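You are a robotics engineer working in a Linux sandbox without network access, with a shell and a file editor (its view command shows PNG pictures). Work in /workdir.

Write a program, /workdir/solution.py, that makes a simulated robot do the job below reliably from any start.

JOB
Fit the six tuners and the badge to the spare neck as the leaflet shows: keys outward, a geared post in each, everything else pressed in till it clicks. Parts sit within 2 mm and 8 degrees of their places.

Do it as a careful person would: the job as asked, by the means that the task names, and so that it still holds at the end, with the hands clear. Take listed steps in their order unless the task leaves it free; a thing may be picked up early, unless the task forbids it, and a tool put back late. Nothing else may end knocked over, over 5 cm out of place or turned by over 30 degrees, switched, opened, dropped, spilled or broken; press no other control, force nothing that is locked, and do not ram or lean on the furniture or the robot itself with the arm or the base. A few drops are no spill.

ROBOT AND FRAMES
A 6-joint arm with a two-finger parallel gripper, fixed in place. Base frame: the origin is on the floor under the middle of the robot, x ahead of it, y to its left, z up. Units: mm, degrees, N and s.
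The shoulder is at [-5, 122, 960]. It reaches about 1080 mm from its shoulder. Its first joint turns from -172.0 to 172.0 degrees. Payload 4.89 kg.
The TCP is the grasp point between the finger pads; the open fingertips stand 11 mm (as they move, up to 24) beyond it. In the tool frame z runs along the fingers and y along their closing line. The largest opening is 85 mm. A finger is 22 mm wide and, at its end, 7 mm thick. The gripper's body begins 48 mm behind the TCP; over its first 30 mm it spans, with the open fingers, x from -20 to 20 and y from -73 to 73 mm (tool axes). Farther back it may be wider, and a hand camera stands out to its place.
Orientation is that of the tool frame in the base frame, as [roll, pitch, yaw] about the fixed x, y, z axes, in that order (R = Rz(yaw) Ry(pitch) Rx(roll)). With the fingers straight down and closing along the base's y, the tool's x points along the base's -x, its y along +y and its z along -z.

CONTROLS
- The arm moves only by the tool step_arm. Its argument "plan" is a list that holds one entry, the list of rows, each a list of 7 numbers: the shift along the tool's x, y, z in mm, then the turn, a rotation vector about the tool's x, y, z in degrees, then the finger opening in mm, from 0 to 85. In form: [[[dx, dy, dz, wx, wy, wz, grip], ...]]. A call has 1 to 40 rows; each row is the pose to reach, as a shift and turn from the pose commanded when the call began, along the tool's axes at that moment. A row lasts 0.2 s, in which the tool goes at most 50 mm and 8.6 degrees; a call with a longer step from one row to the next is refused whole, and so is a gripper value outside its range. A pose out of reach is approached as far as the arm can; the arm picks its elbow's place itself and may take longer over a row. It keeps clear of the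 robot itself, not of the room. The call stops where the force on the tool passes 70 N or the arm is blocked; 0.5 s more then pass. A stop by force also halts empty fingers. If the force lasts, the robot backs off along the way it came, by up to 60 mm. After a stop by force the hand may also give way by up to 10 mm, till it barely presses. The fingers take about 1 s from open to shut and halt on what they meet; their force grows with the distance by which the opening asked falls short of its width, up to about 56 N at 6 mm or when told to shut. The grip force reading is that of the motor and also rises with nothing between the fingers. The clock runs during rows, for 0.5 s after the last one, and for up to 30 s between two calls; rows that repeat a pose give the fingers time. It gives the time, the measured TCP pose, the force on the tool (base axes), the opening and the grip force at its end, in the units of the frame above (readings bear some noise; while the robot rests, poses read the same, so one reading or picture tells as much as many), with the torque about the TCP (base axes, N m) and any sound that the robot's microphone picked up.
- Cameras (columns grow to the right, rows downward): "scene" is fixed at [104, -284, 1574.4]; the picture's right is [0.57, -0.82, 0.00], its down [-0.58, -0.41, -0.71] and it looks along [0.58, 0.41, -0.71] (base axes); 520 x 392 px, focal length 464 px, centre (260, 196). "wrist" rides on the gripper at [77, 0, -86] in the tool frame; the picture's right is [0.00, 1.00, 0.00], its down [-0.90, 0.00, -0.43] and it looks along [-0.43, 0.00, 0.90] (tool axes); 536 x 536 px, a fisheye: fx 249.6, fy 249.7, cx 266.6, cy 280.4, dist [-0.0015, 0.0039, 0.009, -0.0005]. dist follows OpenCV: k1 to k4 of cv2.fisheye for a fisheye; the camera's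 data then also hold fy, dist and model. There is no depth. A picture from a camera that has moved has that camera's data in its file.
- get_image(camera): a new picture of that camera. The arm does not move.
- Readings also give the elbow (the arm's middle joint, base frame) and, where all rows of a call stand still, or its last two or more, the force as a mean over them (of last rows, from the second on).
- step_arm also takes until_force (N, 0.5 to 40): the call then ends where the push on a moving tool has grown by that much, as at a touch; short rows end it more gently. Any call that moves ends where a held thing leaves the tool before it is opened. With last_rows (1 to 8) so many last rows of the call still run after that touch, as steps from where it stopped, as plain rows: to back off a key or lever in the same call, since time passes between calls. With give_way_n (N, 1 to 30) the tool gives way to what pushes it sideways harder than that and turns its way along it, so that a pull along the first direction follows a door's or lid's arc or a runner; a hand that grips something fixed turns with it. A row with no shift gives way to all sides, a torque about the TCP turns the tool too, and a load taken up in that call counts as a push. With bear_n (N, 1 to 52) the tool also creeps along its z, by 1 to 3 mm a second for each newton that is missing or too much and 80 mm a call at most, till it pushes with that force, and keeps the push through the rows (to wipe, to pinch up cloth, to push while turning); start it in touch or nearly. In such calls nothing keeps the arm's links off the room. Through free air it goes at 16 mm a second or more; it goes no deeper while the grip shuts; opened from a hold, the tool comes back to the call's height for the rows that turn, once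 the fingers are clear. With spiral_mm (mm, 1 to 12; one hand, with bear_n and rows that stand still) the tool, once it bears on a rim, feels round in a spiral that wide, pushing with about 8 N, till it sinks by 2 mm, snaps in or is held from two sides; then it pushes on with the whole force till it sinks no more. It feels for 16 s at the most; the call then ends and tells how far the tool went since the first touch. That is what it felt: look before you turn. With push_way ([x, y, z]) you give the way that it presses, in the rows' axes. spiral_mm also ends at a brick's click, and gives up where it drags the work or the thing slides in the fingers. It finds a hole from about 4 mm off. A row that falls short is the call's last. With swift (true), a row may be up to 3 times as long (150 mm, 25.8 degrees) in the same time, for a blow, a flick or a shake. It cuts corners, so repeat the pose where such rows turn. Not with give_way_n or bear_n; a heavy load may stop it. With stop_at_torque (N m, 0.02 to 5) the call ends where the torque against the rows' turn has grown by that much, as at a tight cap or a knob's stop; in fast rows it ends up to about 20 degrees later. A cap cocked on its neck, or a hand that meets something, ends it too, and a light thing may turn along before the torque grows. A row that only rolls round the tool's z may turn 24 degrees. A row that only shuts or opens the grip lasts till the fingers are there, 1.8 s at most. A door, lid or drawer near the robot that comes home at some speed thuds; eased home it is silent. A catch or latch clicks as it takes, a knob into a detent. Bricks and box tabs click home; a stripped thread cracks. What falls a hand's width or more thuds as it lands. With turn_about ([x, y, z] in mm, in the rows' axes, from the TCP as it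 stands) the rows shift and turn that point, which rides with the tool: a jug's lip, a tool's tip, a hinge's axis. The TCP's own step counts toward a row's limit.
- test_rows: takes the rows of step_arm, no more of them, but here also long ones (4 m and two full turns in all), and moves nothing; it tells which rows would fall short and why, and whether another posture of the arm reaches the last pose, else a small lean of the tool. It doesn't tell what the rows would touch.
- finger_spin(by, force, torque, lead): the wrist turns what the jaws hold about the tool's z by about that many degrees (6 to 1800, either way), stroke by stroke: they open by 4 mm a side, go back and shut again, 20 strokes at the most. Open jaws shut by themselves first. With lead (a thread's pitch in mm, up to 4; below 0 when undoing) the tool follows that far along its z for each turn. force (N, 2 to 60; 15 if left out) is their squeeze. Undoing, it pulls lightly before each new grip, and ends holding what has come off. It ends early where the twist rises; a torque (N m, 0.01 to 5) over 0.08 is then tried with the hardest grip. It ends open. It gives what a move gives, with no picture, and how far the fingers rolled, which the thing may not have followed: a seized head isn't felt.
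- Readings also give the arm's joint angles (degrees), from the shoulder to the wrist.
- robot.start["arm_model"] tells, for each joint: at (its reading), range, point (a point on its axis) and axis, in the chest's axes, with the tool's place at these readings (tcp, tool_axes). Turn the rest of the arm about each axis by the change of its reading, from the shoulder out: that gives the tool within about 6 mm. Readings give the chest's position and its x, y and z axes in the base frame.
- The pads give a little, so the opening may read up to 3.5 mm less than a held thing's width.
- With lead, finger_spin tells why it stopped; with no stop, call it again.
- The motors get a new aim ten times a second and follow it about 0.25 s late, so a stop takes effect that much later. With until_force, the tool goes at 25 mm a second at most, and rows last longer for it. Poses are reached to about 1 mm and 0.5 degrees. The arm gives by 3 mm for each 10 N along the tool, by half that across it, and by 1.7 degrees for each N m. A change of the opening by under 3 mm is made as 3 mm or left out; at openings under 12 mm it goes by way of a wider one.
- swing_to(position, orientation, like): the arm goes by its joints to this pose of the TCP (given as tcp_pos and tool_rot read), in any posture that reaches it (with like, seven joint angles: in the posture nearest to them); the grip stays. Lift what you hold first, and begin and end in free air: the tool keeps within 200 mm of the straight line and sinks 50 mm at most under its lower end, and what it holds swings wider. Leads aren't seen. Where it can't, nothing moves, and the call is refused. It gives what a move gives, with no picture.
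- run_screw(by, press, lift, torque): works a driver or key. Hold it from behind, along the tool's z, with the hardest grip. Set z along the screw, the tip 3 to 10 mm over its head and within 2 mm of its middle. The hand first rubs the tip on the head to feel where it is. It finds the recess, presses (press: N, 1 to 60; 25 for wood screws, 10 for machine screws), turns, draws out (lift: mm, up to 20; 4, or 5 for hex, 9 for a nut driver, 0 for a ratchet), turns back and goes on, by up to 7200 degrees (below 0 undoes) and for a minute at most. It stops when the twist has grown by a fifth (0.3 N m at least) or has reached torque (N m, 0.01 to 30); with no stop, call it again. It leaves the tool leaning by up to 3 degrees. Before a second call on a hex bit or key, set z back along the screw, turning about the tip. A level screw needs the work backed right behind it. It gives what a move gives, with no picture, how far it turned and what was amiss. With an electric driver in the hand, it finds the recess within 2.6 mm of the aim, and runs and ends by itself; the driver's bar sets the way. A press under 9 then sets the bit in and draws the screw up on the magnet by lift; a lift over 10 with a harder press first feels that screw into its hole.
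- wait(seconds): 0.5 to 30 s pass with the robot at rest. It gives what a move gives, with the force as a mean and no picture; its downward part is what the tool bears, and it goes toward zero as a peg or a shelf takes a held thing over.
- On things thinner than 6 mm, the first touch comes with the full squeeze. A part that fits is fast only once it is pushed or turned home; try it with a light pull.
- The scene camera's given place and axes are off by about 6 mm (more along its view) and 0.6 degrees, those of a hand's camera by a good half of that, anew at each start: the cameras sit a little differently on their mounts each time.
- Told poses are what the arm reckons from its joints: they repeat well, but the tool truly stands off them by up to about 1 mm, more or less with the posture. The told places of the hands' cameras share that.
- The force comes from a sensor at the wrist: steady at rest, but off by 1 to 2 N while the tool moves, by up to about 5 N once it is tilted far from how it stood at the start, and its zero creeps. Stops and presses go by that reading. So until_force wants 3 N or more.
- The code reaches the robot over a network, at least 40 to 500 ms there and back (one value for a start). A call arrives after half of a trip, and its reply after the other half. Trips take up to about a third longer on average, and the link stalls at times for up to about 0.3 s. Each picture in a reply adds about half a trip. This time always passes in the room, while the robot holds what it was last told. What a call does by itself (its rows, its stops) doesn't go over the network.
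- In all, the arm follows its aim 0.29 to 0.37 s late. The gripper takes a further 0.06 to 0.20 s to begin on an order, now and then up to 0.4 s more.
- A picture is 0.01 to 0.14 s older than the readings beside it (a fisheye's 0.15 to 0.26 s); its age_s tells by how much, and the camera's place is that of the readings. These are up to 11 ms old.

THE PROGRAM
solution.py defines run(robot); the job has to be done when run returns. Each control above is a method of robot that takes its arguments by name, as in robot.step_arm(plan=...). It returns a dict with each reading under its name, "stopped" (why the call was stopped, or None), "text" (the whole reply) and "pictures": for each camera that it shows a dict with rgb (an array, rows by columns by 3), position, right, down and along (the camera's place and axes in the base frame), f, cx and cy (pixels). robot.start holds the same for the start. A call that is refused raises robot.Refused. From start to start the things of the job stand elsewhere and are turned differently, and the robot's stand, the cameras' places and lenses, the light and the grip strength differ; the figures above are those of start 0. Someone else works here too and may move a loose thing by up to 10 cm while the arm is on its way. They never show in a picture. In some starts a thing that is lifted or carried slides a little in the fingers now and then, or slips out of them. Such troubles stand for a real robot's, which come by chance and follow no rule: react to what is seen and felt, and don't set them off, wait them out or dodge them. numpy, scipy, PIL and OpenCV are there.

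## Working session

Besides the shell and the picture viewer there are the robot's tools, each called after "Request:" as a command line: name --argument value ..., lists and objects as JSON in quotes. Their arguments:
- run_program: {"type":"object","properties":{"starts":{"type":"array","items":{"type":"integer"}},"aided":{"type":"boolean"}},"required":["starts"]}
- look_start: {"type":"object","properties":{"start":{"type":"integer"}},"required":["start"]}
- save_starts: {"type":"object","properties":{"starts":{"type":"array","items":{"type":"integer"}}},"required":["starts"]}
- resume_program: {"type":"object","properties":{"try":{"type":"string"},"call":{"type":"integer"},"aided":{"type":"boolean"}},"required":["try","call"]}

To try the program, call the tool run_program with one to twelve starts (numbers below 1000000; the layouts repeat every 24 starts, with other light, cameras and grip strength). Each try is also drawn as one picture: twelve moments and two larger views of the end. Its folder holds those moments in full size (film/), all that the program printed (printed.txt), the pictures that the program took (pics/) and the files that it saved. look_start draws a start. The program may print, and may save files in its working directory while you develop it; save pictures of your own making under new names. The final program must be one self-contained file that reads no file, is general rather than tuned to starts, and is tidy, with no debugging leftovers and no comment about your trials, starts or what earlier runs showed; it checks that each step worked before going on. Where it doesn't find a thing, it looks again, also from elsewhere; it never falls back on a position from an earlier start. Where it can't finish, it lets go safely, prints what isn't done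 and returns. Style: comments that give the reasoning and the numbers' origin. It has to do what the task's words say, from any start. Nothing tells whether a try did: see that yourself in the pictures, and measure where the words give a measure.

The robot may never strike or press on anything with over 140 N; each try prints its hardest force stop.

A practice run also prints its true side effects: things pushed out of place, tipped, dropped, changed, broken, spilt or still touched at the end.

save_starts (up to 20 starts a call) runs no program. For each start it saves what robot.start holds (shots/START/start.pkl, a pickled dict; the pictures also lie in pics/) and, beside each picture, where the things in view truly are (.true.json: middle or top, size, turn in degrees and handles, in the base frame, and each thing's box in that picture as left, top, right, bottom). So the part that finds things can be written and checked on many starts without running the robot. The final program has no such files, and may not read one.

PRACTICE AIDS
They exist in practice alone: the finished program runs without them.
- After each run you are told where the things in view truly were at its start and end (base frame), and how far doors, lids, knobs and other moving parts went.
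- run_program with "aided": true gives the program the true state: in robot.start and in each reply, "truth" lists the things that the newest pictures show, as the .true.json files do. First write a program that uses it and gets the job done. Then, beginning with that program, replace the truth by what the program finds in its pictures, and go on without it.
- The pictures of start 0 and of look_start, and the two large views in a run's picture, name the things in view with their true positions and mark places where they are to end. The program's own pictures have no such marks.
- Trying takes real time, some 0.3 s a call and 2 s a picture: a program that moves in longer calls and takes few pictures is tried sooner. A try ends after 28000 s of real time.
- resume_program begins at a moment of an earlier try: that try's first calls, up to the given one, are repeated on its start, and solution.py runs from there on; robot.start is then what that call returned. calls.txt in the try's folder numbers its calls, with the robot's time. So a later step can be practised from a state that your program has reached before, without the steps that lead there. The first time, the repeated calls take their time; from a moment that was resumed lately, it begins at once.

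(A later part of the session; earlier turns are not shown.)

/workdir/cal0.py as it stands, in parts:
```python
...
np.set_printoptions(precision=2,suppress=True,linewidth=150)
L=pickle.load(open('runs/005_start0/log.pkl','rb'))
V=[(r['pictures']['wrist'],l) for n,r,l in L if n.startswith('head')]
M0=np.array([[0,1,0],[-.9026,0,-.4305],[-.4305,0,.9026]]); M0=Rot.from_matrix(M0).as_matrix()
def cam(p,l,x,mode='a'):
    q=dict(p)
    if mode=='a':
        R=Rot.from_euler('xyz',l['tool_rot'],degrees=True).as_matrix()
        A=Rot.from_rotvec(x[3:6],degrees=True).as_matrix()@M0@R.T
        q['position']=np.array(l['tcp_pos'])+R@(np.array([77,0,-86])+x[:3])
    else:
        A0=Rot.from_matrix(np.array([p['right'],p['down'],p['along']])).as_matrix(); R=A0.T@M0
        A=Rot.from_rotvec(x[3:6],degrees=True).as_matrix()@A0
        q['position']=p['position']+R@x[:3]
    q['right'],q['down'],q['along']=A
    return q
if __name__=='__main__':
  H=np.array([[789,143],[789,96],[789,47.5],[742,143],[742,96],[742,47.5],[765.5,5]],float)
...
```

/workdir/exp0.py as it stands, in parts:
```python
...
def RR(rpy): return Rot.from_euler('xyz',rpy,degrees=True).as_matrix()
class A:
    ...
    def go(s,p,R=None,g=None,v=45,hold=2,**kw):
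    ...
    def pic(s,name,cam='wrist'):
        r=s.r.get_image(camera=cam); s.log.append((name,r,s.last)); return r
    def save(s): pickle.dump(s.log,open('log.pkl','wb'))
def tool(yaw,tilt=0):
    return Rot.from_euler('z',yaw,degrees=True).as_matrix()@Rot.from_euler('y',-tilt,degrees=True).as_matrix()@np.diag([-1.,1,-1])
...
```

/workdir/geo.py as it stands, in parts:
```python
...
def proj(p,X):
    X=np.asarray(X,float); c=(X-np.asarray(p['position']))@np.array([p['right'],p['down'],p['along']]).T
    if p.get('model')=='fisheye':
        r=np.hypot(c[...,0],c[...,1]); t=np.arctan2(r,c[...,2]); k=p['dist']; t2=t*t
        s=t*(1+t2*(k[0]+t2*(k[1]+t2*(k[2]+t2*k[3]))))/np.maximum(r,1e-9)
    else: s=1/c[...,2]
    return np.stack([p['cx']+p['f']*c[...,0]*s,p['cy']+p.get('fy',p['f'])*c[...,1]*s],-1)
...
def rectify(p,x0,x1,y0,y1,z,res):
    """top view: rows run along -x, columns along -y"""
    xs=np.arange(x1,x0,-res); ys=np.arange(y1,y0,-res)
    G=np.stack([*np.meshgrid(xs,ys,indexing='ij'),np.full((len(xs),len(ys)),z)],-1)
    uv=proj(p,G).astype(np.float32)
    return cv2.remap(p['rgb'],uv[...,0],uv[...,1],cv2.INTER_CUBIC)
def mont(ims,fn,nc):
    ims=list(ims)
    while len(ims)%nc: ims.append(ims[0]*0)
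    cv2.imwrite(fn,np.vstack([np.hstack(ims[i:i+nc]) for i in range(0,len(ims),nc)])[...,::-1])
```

```bash
cd /workdir; cat > fit0.py <<'E'
from geo import *
from cal0 import cam
np.set_printoptions(precision=2,suppress=True,linewidth=150)
def unit(v): return v/np.linalg.norm(v,axis=-1,keepdims=True)
class View:
    def __init__(s,p):
        s.p=p; s.eye=np.array(p['position']); im=cv2.GaussianBlur(np.log(p['rgb'].astype(np.float32)+25),(0,0),.7)
        s.gx=cv2.Sobel(im,-1,1,0,ksize=1)/2; s.gy=cv2.Sobel(im,-1,0,1,ksize=1)/2
    def project(s,X): return proj(s.p,X)
    def search(s,uv,n,r):
        st=np.arange(-r,r+.01,.25); q=(uv[:,None]+st[None,:,None]*n[:,None]).astype(np.float32)
        gx=cv2.remap(s.gx,q[...,0],q[...,1],cv2.INTER_CUBIC); gy=cv2.remap(s.gy,q[...,0],q[...,1],cv2.INTER_CUBIC)
        a=((gx*n[:,0,None,None]+gy*n[:,1,None,None])**2).sum(2); b=((gx*n[:,1,None,None]-gy*n[:,0,None,None])**2).sum(2)
        e=np.sqrt(np.maximum(a-b,0)); pk=np.zeros_like(e,bool); pk[:,1:-1]=(e[:,1:-1]>=e[:,2:])&(e[:,1:-1]>e[:,:-2])
        w=pk*e/(e+.06)*np.exp(-.5*(st/r*1.3)**2); k=w.argmax(1); i=np.arange(len(k))
        return st[k],(pk*e/(e+.06))[i,k]
EX,EY,EZ=np.eye(3)
def circle(c,a,r,n):
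    u=EX if abs(a[0])<.5 else EY; v=np.cross(a,u); t=np.arange(n)*2*np.pi/n
    d=np.cos(t)[:,None]*u+np.sin(t)[:,None]*v
    return c+r*d,np.cross(a,d)
def build(D,hand):
    h=hand; A=lambda *x:np.array(x,float)
    cyl=[(A(0,0,0),EZ,D['H'],D['R'],36,8),(A(0,0,-D['sL']),EZ,D['sL'],D['sR'],14,5),
         (A(h*D['bx'],D['by0'],D['bz']),EY,D['by1']-D['by0'],D['bR'],12,14),(A(h*D['bx'],D['by1'],D['bz']),EY,D['ky0']-D['by1'],D['stR'],6,4),
         (A(h*D['tx'],D['ty'],D['tz0']),EZ,D['tz1']-D['tz0'],D['tR'],14,2),(A(h*D['tx'],D['ty'],-D['pL']),EZ,D['pL']+D['tz0'],D['pR'],6,4)]
    poly=np.array([[D['kw0'],D['ky0']],[D['kw1'],D['ky1']],[D['kw2'],D['ky2']],[-D['kw2'],D['ky2']],[-D['kw1'],D['ky1']],[-D['kw0'],D['ky0']]])+[h*D['bx'],0]
    return cyl,(poly,D['bz']-D['kt'],D['bz']+D['kt']),[(A(0,0,D['H']),EZ,D['Ri'],28)]
def inside(m,X,tol=.15):
    cyl,prism,_=m; o=np.zeros(X.shape[:-1],bool)
    for c,a,L,r,_,_ in cyl:
        d=X-c; t=d@a; o|=(t>tol)&(t<L-tol)&((d*d).sum(-1)-t*t<(r-tol)**2)
    if prism:
        poly,z0,z1=prism; e=np.roll(poly,-1,0)-poly; n=unit(np.c_[e[:,1],-e[:,0]])
        o|=((X[...,:2]@n.T-(n*poly).sum(1)).max(-1)<-tol)&(X[...,2]>z0+tol)&(X[...,2]<z1-tol)
    return o
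def contour(m,eye,vis=False):
    cyl,prism,circ=m; P=[];T=[]
    for c,a,L,r,n,nl in cyl:
        for t in (0,L): p,tt=circle(c+a*t,a,r,n); P.append(p);T.append(tt)
        d=eye-c; d=d-a*(d@a); k=min(r/np.linalg.norm(d),.99); d=unit(d)
        for sg in (1,-1):
            P.append(c+r*(k*d+sg*np.sqrt(1-k*k)*np.cross(a,d))+((np.arange(nl)+.5)/nl*L)[:,None]*a); T.append(np.tile(a,(nl,1)))
    for c,a,r,n in circ: p,tt=circle(c,a,r,n); P.append(p);T.append(tt)
    if prism:
        poly,z0,z1=prism
        for a,b in zip(poly,np.roll(poly,-1,0)):
            for z in (z0,z1):
                P.append(np.c_[a+(b-a)*np.linspace(.15,.85,6)[:,None],np.full(6,z)]); T.append(np.tile(np.r_[unit(b-a),0],(6,1)))
    P=np.vstack(P);T=np.vstack(T)
    if not vis: return P,T
    d=unit(eye-P); v=~inside(m,P[:,None]+d[:,None]*np.r_[.5:6:.5,6:50:1.5][None,:,None]).any(1)
    return P,T,v
def pose(x): return Rot.from_rotvec(x[:3],degrees=True).as_matrix(),x[3:6]
def solve(D,free,insts,ranges,build=build,zmin=None):
    for r in ranges:
        nP=len(free)+6*len(insts); JJ=[];RRs=[];W=[]
        for ii,I in enumerate(insts):
            def uvs(Dd,x,v,full=False):
                R,t=pose(x); m=build(Dd,I['hand']); o=contour(m,R.T@(v.eye-t),full); X=o[0]@R.T+t
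                if full: return v.project(X),v.project(X+.05*o[1]@R.T),o[2]&(X[:,2]>I.get('floor',0))
                return v.project(X)
            for v in I['views']:
                uv,uv2,vis=uvs(D,I['x'],v,True); t=unit(uv2-uv); n=np.c_[t[:,1],-t[:,0]]
                s,w=v.search(uv[vis],n[vis],r); J=np.zeros((vis.sum(),nP))
                for k,f in enumerate(free): J[:,k]=((uvs({**D,f:D[f]+.01},I['x'],v)-uv)*n).sum(1)[vis]/.01
                for k in range(6): J[:,len(free)+6*ii+k]=((uvs(D,I['x']+np.eye(6)[k]*.01,v)-uv)*n).sum(1)[vis]/.01
                JJ.append(J);RRs.append(s);W.append(w/(1+(s/(.4*r))**2))
        J=np.vstack(JJ);s=np.concatenate(RRs);w=np.concatenate(W)
        d=np.linalg.solve(J.T@(J*w[:,None])+np.eye(nP)*2,J.T@(w*s))
        for k,f in enumerate(free): D[f]+=d[k]
        for ii,I in enumerate(insts): I['x']=I['x']+d[len(free)+6*ii:][:6]
    print('rms',np.sqrt((w*s*s).sum()/w.sum()),w.mean())
def draw(D,I,v,h=80,sz=440,build=build):
    R,t=pose(I['x']); P,T,vis=contour(build(D,I['hand']),R.T@(v.eye-t),True); X=P[vis]@R.T+t; uv=v.project(X[X[:,2]>I.get('floor',0)]); c=(uv.min(0)+uv.max(0))/2
    k=sz/(2*h); im=cv2.warpAffine(v.p['rgb'],np.array([[k,0,sz/2-k*c[0]],[0,k,sz/2-k*c[1]]]),(sz,sz),flags=cv2.INTER_CUBIC)
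    for q in (uv-c)*k+sz/2: cv2.circle(im,(int(round(q[0])),int(round(q[1]))),1,(0,60,255),-1)
    return im
L=pickle.load(open('runs/005_start0/log.pkl','rb')); mt=np.load('mount0a.npy')
VV={n:View(cam(r['pictures']['wrist'],l,mt)) for n,r,l in L}
if __name__=='__main__':
    D=dict(R=9.3,H=16,Ri=7.2,sR=4.5,sL=9,bx=-11.5,bz=8,bR=3.6,by0=-6,by1=19,stR=2,ky0=25,ky1=35,ky2=43,kw0=4,kw1=10.5,kw2=7.5,kt=3,tx=12,ty=-4,tR=3.5,tz0=0,tz1=2.5,pR=1.5,pL=5)
    I=dict(hand=1,x=np.array([0,0,90,610,375,757.]),floor=756.5,views=[v for n,v in VV.items() if n.startswith('tray')])
    ims=[]
    for z in (773,768,759):
      for n in ('tray_0_12','tray_120_12','tray_-120_12'):
        im=rectify(VV[n].p,560,630,340,410,z,.15)
        for k in range(0,467,67): im[k,::3]=255; im[::3,k]=255
        cv2.putText(im,f'{n} {z}',(5,20),0,.6,(255,255,255),2); ims.append(im)
    mont(ims,'v/a.png',3)
E
python3 fit0.py
```

```text
(no output)
```

View /workdir/v/a.png

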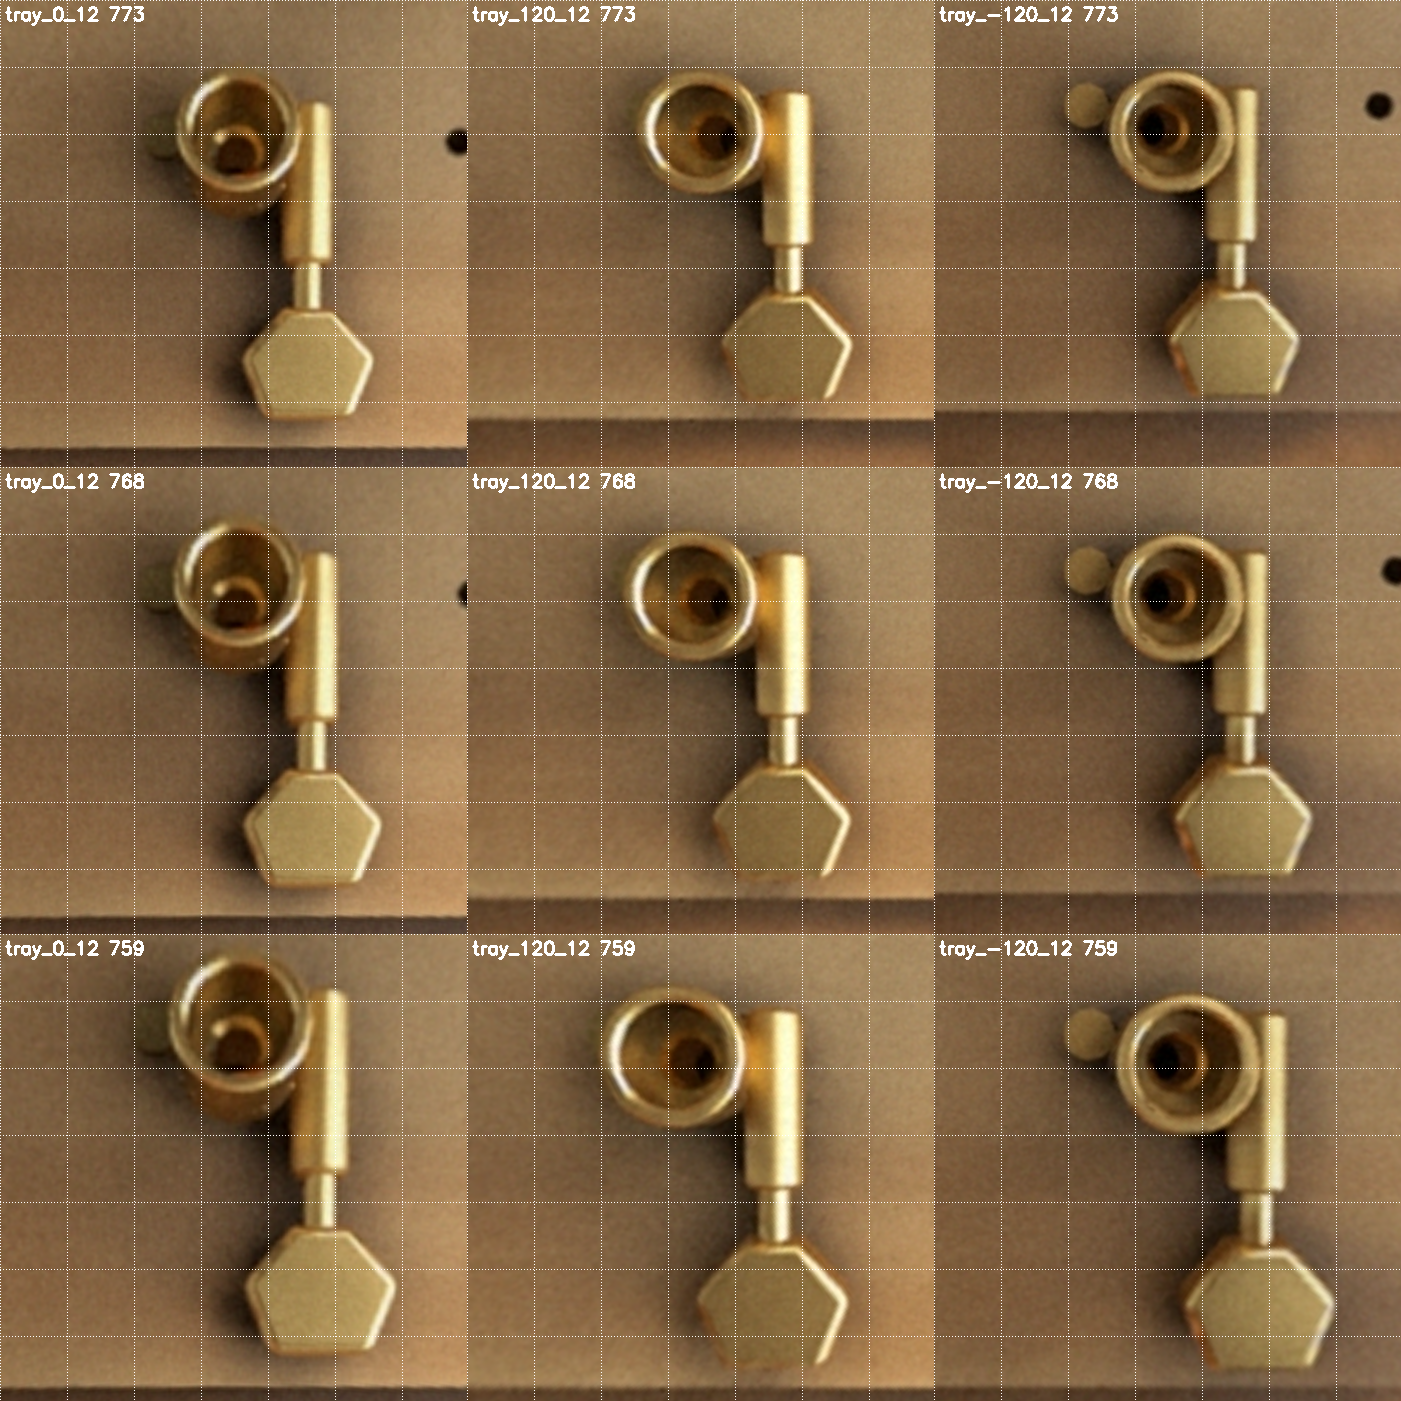

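```bash
cd /workdir; cat > fit1.py <<'E'
from fit0 import *
D=dict(R=9.3,H=16,Ri=7.2,sR=4.5,sL=9,bx=-11.5,bz=8,bR=3.6,by0=-6,by1=17.5,stR=2,ky0=25,ky1=34,ky2=42.5,kw0=3.5,kw1=10,kw2=7,kt=3,tx=12.5,ty=-4,tR=3.5,tz0=0,tz1=2.5,pR=1.5,pL=5)
I0=dict(hand=1,x=np.array([0,0,90,610.4,374.5,758.]),floor=758,views=[v for n,v in VV.items() if n.startswith('tray')])
def score(I):
    R,t=pose(I['x']); o=[]
    for v in I['views']:
        P,T,vis=contour(build(D,I['hand']),R.T@(v.eye-t),True); X=P[vis]@R.T+t; uv=v.project(X); tt=unit(v.project(X+.05*T[vis]@R.T)-uv)
        s,w=v.search(uv,np.c_[tt[:,1],-tt[:,0]],3); o.append((w*np.exp(-s*s/2)).mean())
    return np.mean(o)
insts=[I0]
for nm,hand,c,yaw in (('b21',1,(526,308,750),176),('t21',-1,(523,82,750),44)):
    best=[]
    for az in range(0,360,20):
      for dy in (-8,-4,0,4,8):
        R=Rot.from_euler('z',yaw+dy,degrees=True)*Rot.from_rotvec(21*np.array([np.cos(np.radians(az)),np.sin(np.radians(az)),0]),degrees=True)
        I=dict(hand=hand,x=np.r_[R.as_rotvec(degrees=True),np.array(c)-R.apply([-2.6*hand,16.7,3.5])],views=[v for n,v in VV.items() if n.startswith(nm) and n.endswith('_12')])
        best.append((score(I),az,dy,I))
    b=max(best,key=lambda x:x[0]); print(b[:3]); I=b[3]
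    solve(D,[],[I],[6,5,4,3,3,2,2]); I['views']=[v for n,v in VV.items() if n.startswith(nm)]; insts.append(I)
solve(D,[],insts,[5,4,3,3])
solve(D,[k for k in D if k!='tz0'],insts,[4,4,3,3,3,2,2,2])
print({k:round(float(v),2) for k,v in D.items()})
for I in insts:
    R,t=pose(I['x']); print(t,R[2].round(3),np.degrees(np.arccos(R[2,2])),R@[-2.6*I['hand'],16.7,3.5]+t)
ims=[draw(D,insts[i],VV[n],95) for i,n in ((0,'tray_0_42'),(0,'tray_-85_42'),(0,'tray_85_42'),(1,'b21_0_42'),(1,'b21low_0_62'),(1,'b21low2_-15_62'),(1,'b21_-85_42'),(2,'t21low_0_62'))]
mont(ims,'v/a.png',4)
pickle.dump((D,[(I['hand'],I['x']) for I in insts]),open('D.pkl','wb'))
E
time python3 fit1.py
```

```text
(np.float64(0.4089810513711557), 240, -4)
rms 0.6296225473070713 0.4344071862395585
(np.float64(0.2949428270219194), 80, 4)
rms 0.7671069843738528 0.26340340173257704
rms 0.9243508014172093 0.417706159265265
rms 0.6347266585165866 0.39514471330721
{'R': 8.99, 'H': 16.22, 'Ri': 6.78, 'sR': 4.18, 'sL': 10.0, 'bx': -11.02, 'bz': 7.18, 'bR': 3.78, 'by0': -6.4, 'by1': 17.35, 'stR': 2.02, 'ky0': 25.59, 'ky1': 33.66, 'ky2': 42.84, 'kw0': 3.78, 'kw1': 10.48, 'kw2': 6.74, 'kt': 2.98, 'tx': 12.01, 'ty': -4.05, 'tR': 3.74, 'tz0': 0.0, 'tz1': 1.91, 'pR': 1.42, 'pL': 5.15}
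[610.87 374.38 758.66] [ 0.01 -0.05  1.  ] 3.041454379329434 [594.02 371.66 761.26]
[524.26 325.1  748.86] [ 0.33 -0.14  0.93] 20.95558319471566 [525.87 307.92 748.88]
[533.55  66.04 747.42] [-0.37 -0.09  0.92] 22.451763350977668 [523.8   80.26 748.24]
real	0m23.679s
user	0m24.487s
sys	0m0.568s
```

View /workdir/v/a.png

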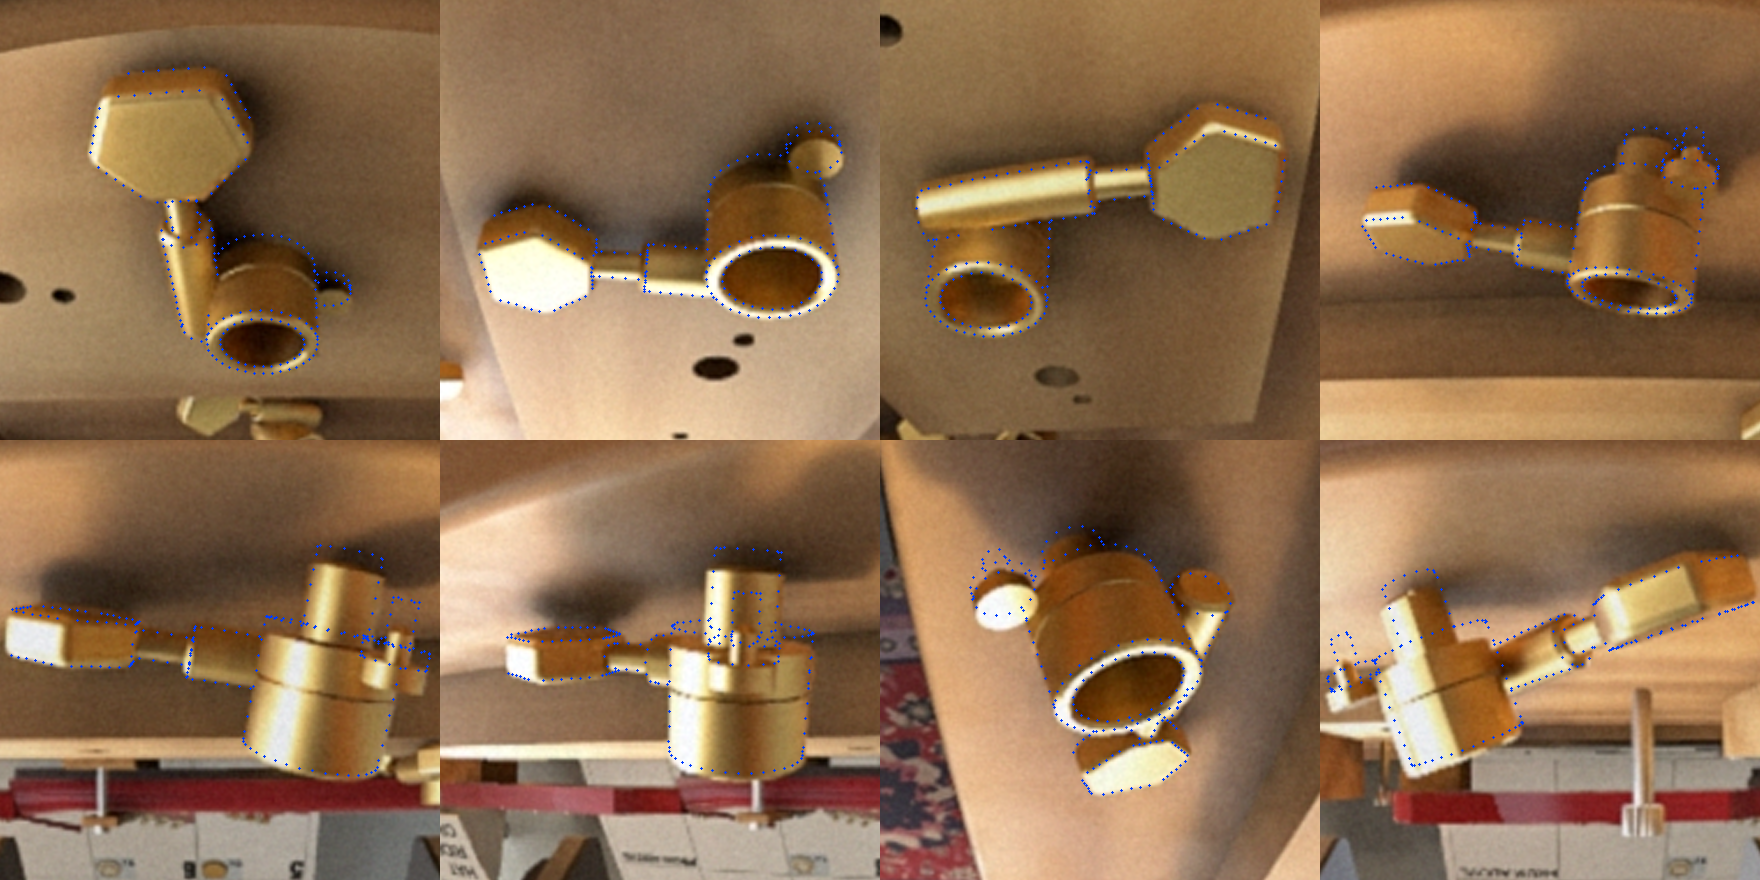

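```bash
cd /workdir; cat > fit2.py <<'E'
from fit0 import *
D,X=pickle.load(open('D.pkl','rb'))
D.update(H=14,sL=11,bz=5,tz1=2.5,pL=4.5)
insts=[]
for (h,x),nm in zip(X,('tray','b21','t21')):
    R,t=pose(x); x=x.copy(); x[3:]+=R[:,2]*(2.2 if nm=='tray' else 2.6)
    insts.append(dict(hand=h,x=x,floor=760.5 if nm=='tray' else 0,views=[v for n,v in VV.items() if n.startswith(nm)]))
solve(D,[],insts,[5,4,3,3])
solve(D,[k for k in D if k!='tz0'],insts,[4,4,3,3,3,2,2,2,2,2])
print({k:round(float(v),2) for k,v in D.items()})
for I in insts:
    R,t=pose(I['x']); print(t,R[2].round(3),np.degrees(np.arccos(R[2,2])),R@[-2.6*I['hand'],16.7,1.5]+t)
ims=[draw(D,insts[i],VV[n],95) for i,n in ((0,'tray_0_42'),(0,'tray_-85_42'),(0,'tray_85_42'),(1,'b21_0_42'),(1,'b21low_0_62'),(1,'b21low2_-15_62'),(1,'b21_-85_42'),(2,'t21low_0_62'))]
mont(ims,'v/a.png',4)
pickle.dump((D,[(I['hand'],I['x']) for I in insts]),open('D2.pkl','wb'))
# side sections of post and cap
def section(p,c,w,h,res):
    d=np.array(c[:2])-p['position'][:2]; d/=np.linalg.norm(d); r=np.array([d[1],-d[0],0])
    G=np.array(c)+np.arange(-w,w,res)[None,:,None]*r+np.arange(h,-h,-res)[:,None,None]*EZ
    uv=proj(p,G).astype(np.float32); im=cv2.remap(p['rgb'],uv[...,0],uv[...,1],cv2.INTER_CUBIC)
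    for k in range(0,im.shape[0],int(round(5/res))): im[k,::4]=255
    for k in range(0,im.shape[1],int(round(5/res))): im[::4,k]=255
    return im
mont([section(VV['postlow_0_62'].p,(572,-16,765),20,30,.1),section(VV['caplow_0_62'].p,(603,-127,765),20,30,.1),section(VV['b21low2_-15_62'].p,(524,325,755),20,30,.1)],'v/b.png',3)
E
time python3 fit2.py
```

```text
rms 0.796993882215768 0.5141946144929729
rms 0.5476605616311184 0.477740557935252
{'R': 9.11, 'H': 14.53, 'Ri': 6.76, 'sR': 4.85, 'sL': 9.32, 'bx': -11.5, 'bz': 4.92, 'bR': 3.94, 'by0': -6.57, 'by1': 17.34, 'stR': 2.04, 'ky0': 25.55, 'ky1': 33.31, 'ky2': 42.86, 'kw0': 3.9, 'kw1': 10.76, 'kw2': 6.85, 'kt': 2.73, 'tx': 12.13, 'ty': -4.02, 'tR': 3.63, 'tz0': 0.0, 'tz1': 2.49, 'pR': 1.33, 'pL': 3.3}
[610.63 374.64 760.3 ] [ 0.02 -0.03  1.  ] 2.2049873656716716 [593.89 372.03 761.2 ]
[524.76 324.74 750.69] [ 0.33 -0.14  0.94] 20.79021132620588 [525.72 307.89 748.99]
[533.56  66.21 750.35] [-0.34 -0.12  0.93] 20.948251692503327 [523.54  79.82 748.8 ]
real	0m19.371s
user	0m20.411s
sys	0m0.535s
```

View /workdir/v/a.png

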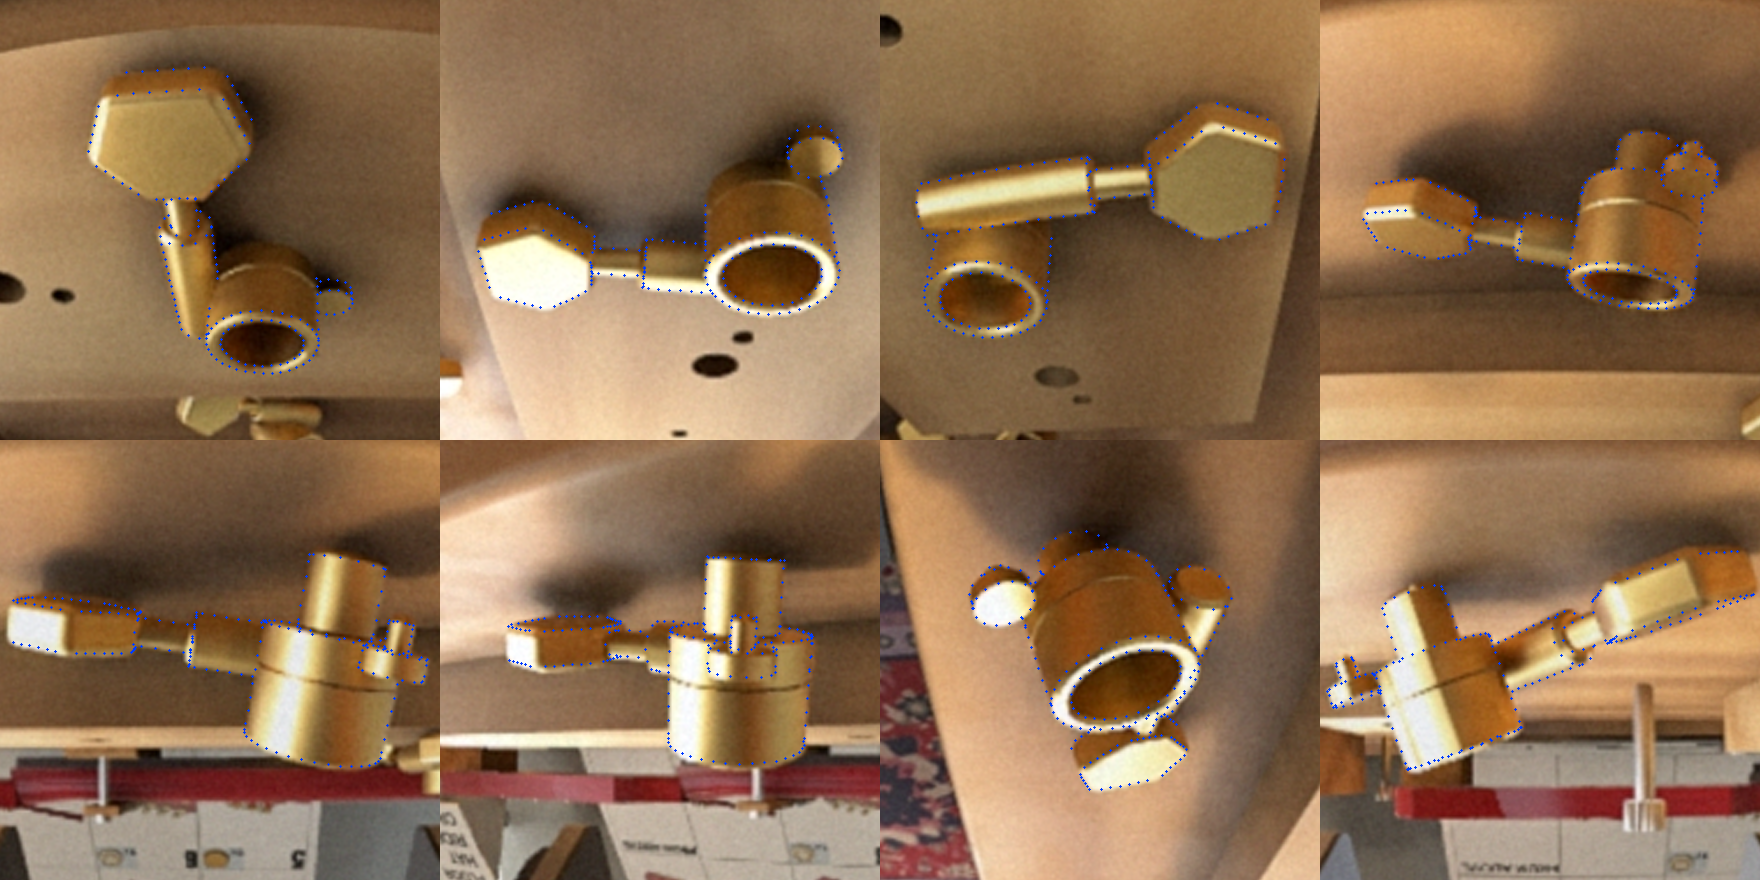

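View /workdir/v/b.png

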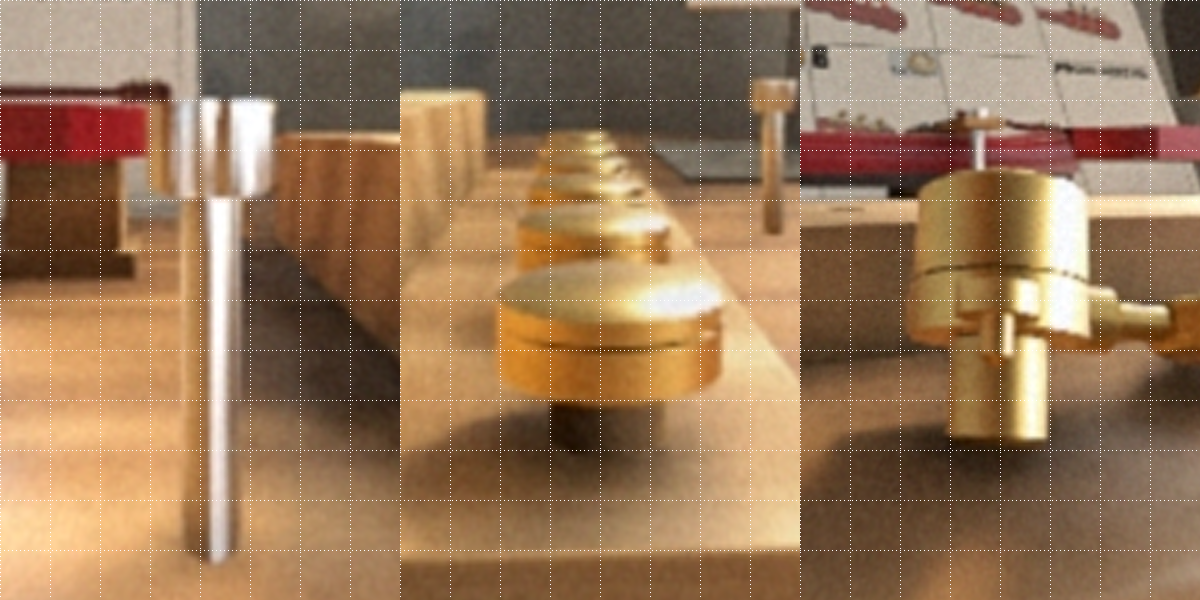

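```bash
cd /workdir; cat >> exp0.py <<'E'
def brief(l): return f"t={l['time_s']} p={l['tcp_pos']} r={l['tool_rot']} F={l.get('mean force',l['force'])} M={l['moment']} w={l['grip_width']} gf={l['gripper_force']} stop={l['stopped']} "+' | '.join(x for x in l['text'].split('\n') if x.split(':')[0] not in ('time_s','tcp_pos','tool_rot','force','mean force','moment','grip_width','gripper_force','joint angles','elbow','chest position','chest axes',"joints allow a turn about the tool's z of"))
def step(a,rows,**kw):
    a.last=a.r.step_arm(plan=[[list(map(float,x)) for x in rows]],**kw); return a.last
def sync(a): a.p=np.array(a.last['tcp_pos']); a.R=RR(a.last['tool_rot'])
def down(a,dist,f=4,st=1.0):
    n=min(int(np.ceil(dist/st)),40)
    step(a,[[0,0,dist*k/n,0,0,0,a.g] for k in range(1,n+1)],until_force=f); sync(a); return a.last
def grip(a,g,n=3):
    a.g=g; return step(a,[[0,0,0,0,0,0,g]]*n)
E
cat > solution.py <<'E'
import sys; sys.path.insert(0,'/workdir')
from exp0 import *
def run(robot):
    a=A(robot)
    a.go([560,200,950],tool(0))
    for g in (85,50,30,22,13,6,0):
        a.go([530,190,800],tool(0),g=g,hold=6); a.pic(f'g{g}')
        a.go([530,190,768 if g<60 else 757]); print(g,'before',brief(a.last))
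        print(g,brief(down(a,12,4,.5)))
        a.go([530,190,790])
    a.go([600,200,880]); a.go([765,100,850]); a.go([765,100,818]); print('head',brief(down(a,12,4,.5)))
    a.go([765,100,880]); a.go([610.6,374.6,860],g=28)
    a.go([610.6,374.6,800]); a.go([610.6,374.6,760.3+9.8+23],v=10); a.pic('pre'); print('grip',brief(grip(a,0))); a.pic('grip')
    a.go([610.6,374.6,860],v=20); print(brief(a.last)); a.pic('held')
    a.go([743.15,143.75,860]); a.go([743.15,143.75,789+12+33],v=20); a.pic('hover'); print(brief(a.last))
    print('down',brief(down(a,14,6,.5))); a.pic('down'); a.pic('down','scene')
    print('bear',brief(step(a,[[0,0,0,0,0,0,0]]*5,bear_n=30,spiral_mm=3))); a.pic('bear'); sync(a)
    print(a.last['text'])
    print('open',brief(grip(a,28))); a.go(a.p+[0,0,40]); a.pic('after'); print([t for t in a.log[-1][1]['truth'] if 'bass' in t['name']])
    a.save()
E
```

```text
(no output)
```

Request:
run_program --starts '[0]' --aided true

```text
start 0: the program ran to its end; ended at 113 s after 60 calls; force stops 0; side effects: none; picture: runs/006_start0/film.png
truly, at the start (base frame, mm): geared post middle [572.0, -16.0, 762.0], turned -177.0 degrees; geared post middle [776.0, -184.0, 762.0], turned -78.0 degrees; geared post middle [628.0, 111.0, 762.0], turned -118.0 degrees; geared post middle [806.0, 229.0, 762.0], turned -117.0 degrees; geared post middle [812.0, -224.0, 762.0], turned 165.0 degrees; geared post middle [850.0, -43.0, 762.0], turned 156.0 degrees; treble tuner middle [649.0, 482.0, 752.0], turned -72.0 degrees; treble tuner middle [695.0, 368.0, 752.0], turned 150.0 degrees; treble tuner middle [523.0, 82.0, 750.0], turned 44.0 degrees; bass tuner middle [593.0, 372.0, 762.0], turned -90.0 degrees; bass tuner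 middle [700.0, 478.0, 752.0], turned 176.0 degrees; bass tuner middle [526.0, 308.0, 750.0], turned -4.0 degrees; tuner cap middle [603.0, -127.0, 763.0], turned -90.0 degrees; tuner cap middle [646.0, -127.0, 763.0], turned -90.0 degrees; tuner cap middle [689.0, -127.0, 763.0], turned -90.0 degrees; tuner cap middle [732.0, -127.0, 763.0], turned -90.0 degrees
truly, at the end (base frame, mm): geared post middle [572.0, -16.0, 762.0], turned -177.0 degrees; geared post middle [776.0, -184.0, 762.0], turned -78.0 degrees; geared post middle [628.0, 111.0, 762.0], turned -118.0 degrees; geared post middle [806.0, 229.0, 762.0], turned -117.0 degrees; geared post middle [812.0, -224.0, 762.0], turned 165.0 degrees; geared post middle [850.0, -43.0, 762.0], turned 156.0 degrees; treble tuner middle [649.0, 482.0, 752.0], turned -72.0 degrees; treble tuner middle [695.0, 368.0, 752.0], turned 150.0 degrees; treble tuner middle [523.0, 82.0, 750.0], turned 44.0 degrees; bass tuner middle [726.0, 140.0, 792.0], turned -89.0 degrees; bass tuner middle [700.0, 478.0, 752.0], turned 176.0 degrees; bass tuner middle [526.0, 308.0, 750.0], turned -4.0 degrees; tuner cap middle [603.0, -127.0, 763.0], turned -90.0 degrees; tuner cap middle [646.0, -127.0, 763.0], turned -90.0 degrees; tuner cap middle [689.0, -127.0, 763.0], turned -90.0 degrees; tuner cap middle [732.0, -127.0, 763.0], turned -90.0 degrees
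ged by as much as was asked; the commanded pose now lies on the row's line, as far along as the tool got
grip t=85.7 p=[610.3, 374.8, 793.2] r=[-179.9, 0.0, 180.0] F=[-0.92, -1.2, 0.69] M=[0.16, -0.14, 0.01] w=17.9 gf=55.5 stop=None 
t=88.0 p=[610.4, 374.9, 859.9] r=[-180.0, 0.0, 180.0] F=[-0.01, -0.78, -0.27] M=[0.09, -0.01, 0.02] w=17.9 gf=55.6 stop=None 
t=92.3 p=[742.6, 144.1, 834.3] r=[-180.0, 0.0, 180.0] F=[-0.25, -1.0, -0.8] M=[0.16, -0.07, 0.02] w=17.9 gf=56.2 stop=None 
down t=95.6 p=[742.8, 143.9, 832.0] r=[-179.9, 0.0, 180.0] F=[-0.1, -1.1, -0.9] M=[0.07, -0.02, 0.02] w=17.9 gf=55.8 stop=stopped in row 11: the force on the tool changed by as much as was asked; the commanded pose now lies on the row's line, as far along as the tool got stopped in row 11: the force on the tool changed by as much as was asked; the commanded pose now lies on the row's line, as far along as the tool got
bear t=109.2 p=[743.6, 143.5, 821.7] r=[-179.4, -0.1, 179.9] F=[-1.21, -1.24, 9.33] M=[-0.01, -0.06, 0.0] w=17.9 gf=55.6 stop=stopped in row 5: it sank and bears again, or is held from two sides; the commanded pose is now the measured one the tool went since the first touch: [0.4, 0.1, -1.4] | heard: snap | stopped in row 5: it sank and bears again, or is held from two sides; the commanded pose is now the measured one
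time_s: 109.2
tcp_pos: [743.6, 143.5, 821.7]
tool_rot: [-179.4, -0.1, 179.9]
force: [-0.4, 0.1, 0.4]
mean force: [-1.21, -1.24, 9.33]
moment: [-0.01, -0.06, 0.0]
grip_width: 17.9
gripper_force: 55.6
joint angles: [1.0, 38.9, 0.0, 86.5, 125.2, 90.6, 1.1]
elbow: [326.9, 12.1, 1290.9]
joints allow a turn about the tool's z of: [170.0, -170.0]
the tool went since the first touch: [0.4, 0.1, -1.4]
chest position: [0.1, 0.1, 959.9]
chest axes: [[1.0, 0.0, 0.0], [0.0, 1.0, 0.0], [0.0, 0.0, 1.0]]
heard: snap
stopped in row 5: it sank and bears again, or is held from two sides; the commanded pose is now the measured one
open t=111.0 p=[743.6, 143.5, 821.7] r=[-179.3, -0.1, 179.9] F=[-0.44, 0.1, -0.25] M=[0.01, -0.05, -0.01] w=27.7 gf=0.0 stop=None 
[{'name': 'bass tuner', 'centre': [726.0, 140.0, 792.0], 'size': [38.0, 52.0, 25.0], 'yaw': -89.0, 'tilt': 0, 'foot_top_z': [779.0, 804.0]}, {'name': 'bass tuner', 'centre': [700.0, 478.0, 752.0], 'size': [38.0, 52.0, 25.0], 'yaw': 176.0, 'tilt': 47, 'foot_top_z': [726.0, 778.0]}, {'name': 'bass tuner', 'centre': [526.0, 308.0, 750.0], 'size': [38.0, 52.0, 25.0], 'yaw': -4.0, 'tilt': 21, 'foot_top_z': [728.0, 771.0]}]
```

```bash
cd /workdir; head -17 runs/006_start0/printed.txt | cut -c1-150; python3 - <<'E'
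from geo import *
L=pickle.load(open('runs/006_start0/log.pkl','rb'))
D={n:r['pictures']['wrist']['rgb'] for n,r,_ in L if 'wrist' in r['pictures']}
ims=[]
for n in ('g30','g0','pre','held','hover','down','bear','after'):
    im=cv2.resize(D[n][240:440,170:370],(440,440),interpolation=cv2.INTER_CUBIC); cv2.putText(im,n,(5,20),0,.6,(255,255,255),2); ims.append(im)
mont(ims,'v/a.png',4)
E
```

```text
85 before t=7.1 p=[529.4, 189.8, 757.5] r=[-180.0, 0.0, 180.0] F=[0.3, -0.43, -0.06] M=[0.06, 0.03, 0.01] w=85.1 gf=0.1 stop=None 
85 t=10.8 p=[529.5, 189.6, 750.9] r=[-180.0, 0.0, 180.0] F=[-0.3, -1.2, 0.2] M=[0.17, -0.02, 0.02] w=85.1 gf=0.1 stop=stopped in row 15: the force on 
50 before t=16.9 p=[530.5, 189.9, 768.0] r=[-180.0, 0.0, 180.0] F=[-0.35, -0.35, -0.12] M=[0.11, -0.09, 0.0] w=50.4 gf=0.0 stop=None 
50 t=20.8 p=[530.2, 189.9, 761.0] r=[-180.0, 0.0, 180.0] F=[-0.7, -0.9, 0.5] M=[0.12, -0.04, 0.01] w=50.4 gf=0.2 stop=stopped in row 16: the force on 
30 before t=26.7 p=[530.2, 189.8, 768.1] r=[-180.0, 0.0, 180.0] F=[-0.14, -0.67, -0.22] M=[0.09, -0.06, 0.0] w=30.5 gf=0.1 stop=None 
30 t=29.7 p=[530.2, 190.0, 763.6] r=[-180.0, 0.0, 180.0] F=[-0.7, -0.4, -0.3] M=[0.05, -0.09, 0.01] w=30.5 gf=0.0 stop=stopped in row 11: the force on
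22 before t=35.6 p=[530.0, 190.0, 768.4] r=[-180.0, 0.0, 180.0] F=[-0.05, -0.69, -0.28] M=[0.09, -0.02, 0.01] w=22.4 gf=0.1 stop=None 
22 t=38.3 p=[530.0, 189.7, 764.1] r=[-180.0, 0.0, 180.0] F=[0.5, -0.8, 0.1] M=[0.12, 0.08, 0.03] w=22.4 gf=0.1 stop=stopped in row 10: the force on th
13 before t=44.2 p=[529.8, 190.8, 768.0] r=[-180.0, 0.0, 180.0] F=[-0.08, -0.62, -0.28] M=[0.09, 0.0, 0.02] w=13.2 gf=0.1 stop=None 
13 t=47.1 p=[529.9, 190.9, 764.6] r=[-180.0, 0.0, 180.0] F=[0.5, -0.6, 0.5] M=[0.1, 0.08, 0.0] w=13.2 gf=0.0 stop=stopped in row 11: the force on the 
6 before t=53.0 p=[529.8, 189.6, 768.1] r=[-180.0, 0.0, 180.0] F=[0.09, -0.99, 0.19] M=[0.15, 0.05, 0.02] w=6.7 gf=0.1 stop=None 
6 t=55.6 p=[529.8, 189.5, 764.4] r=[-180.0, 0.0, 180.0] F=[0.6, -0.5, 0.8] M=[0.06, 0.1, 0.02] w=6.7 gf=0.0 stop=stopped in row 9: the force on the to
0 before t=61.4 p=[530.2, 189.7, 767.8] r=[-180.0, 0.0, 180.0] F=[-0.37, -0.25, 0.2] M=[0.0, -0.07, 0.01] w=0.0 gf=44.6 stop=None 
0 t=64.7 p=[530.2, 189.5, 764.0] r=[-180.0, 0.0, 180.0] F=[-0.4, -0.7, 1.0] M=[0.08, -0.03, 0.01] w=0.0 gf=44.9 stop=stopped in row 13: the force on t
head t=75.6 p=[765.2, 100.3, 813.1] r=[-180.0, 0.0, 180.0] F=[-0.1, -0.6, 0.3] M=[0.08, -0.03, 0.02] w=0.0 gf=44.7 stop=stopped in row 15: the force o
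grip t=85.7 p=[610.3, 374.8, 793.2] r=[-179.9, 0.0, 180.0] F=[-0.92, -1.2, 0.69] M=[0.16, -0.14, 0.01] w=17.9 gf=55.5 stop=None 
t=88.0 p=[610.4, 374.9, 859.9] r=[-180.0, 0.0, 180.0] F=[-0.01, -0.78, -0.27] M=[0.09, -0.01, 0.02] w=17.9 gf=55.6 stop=None 
```

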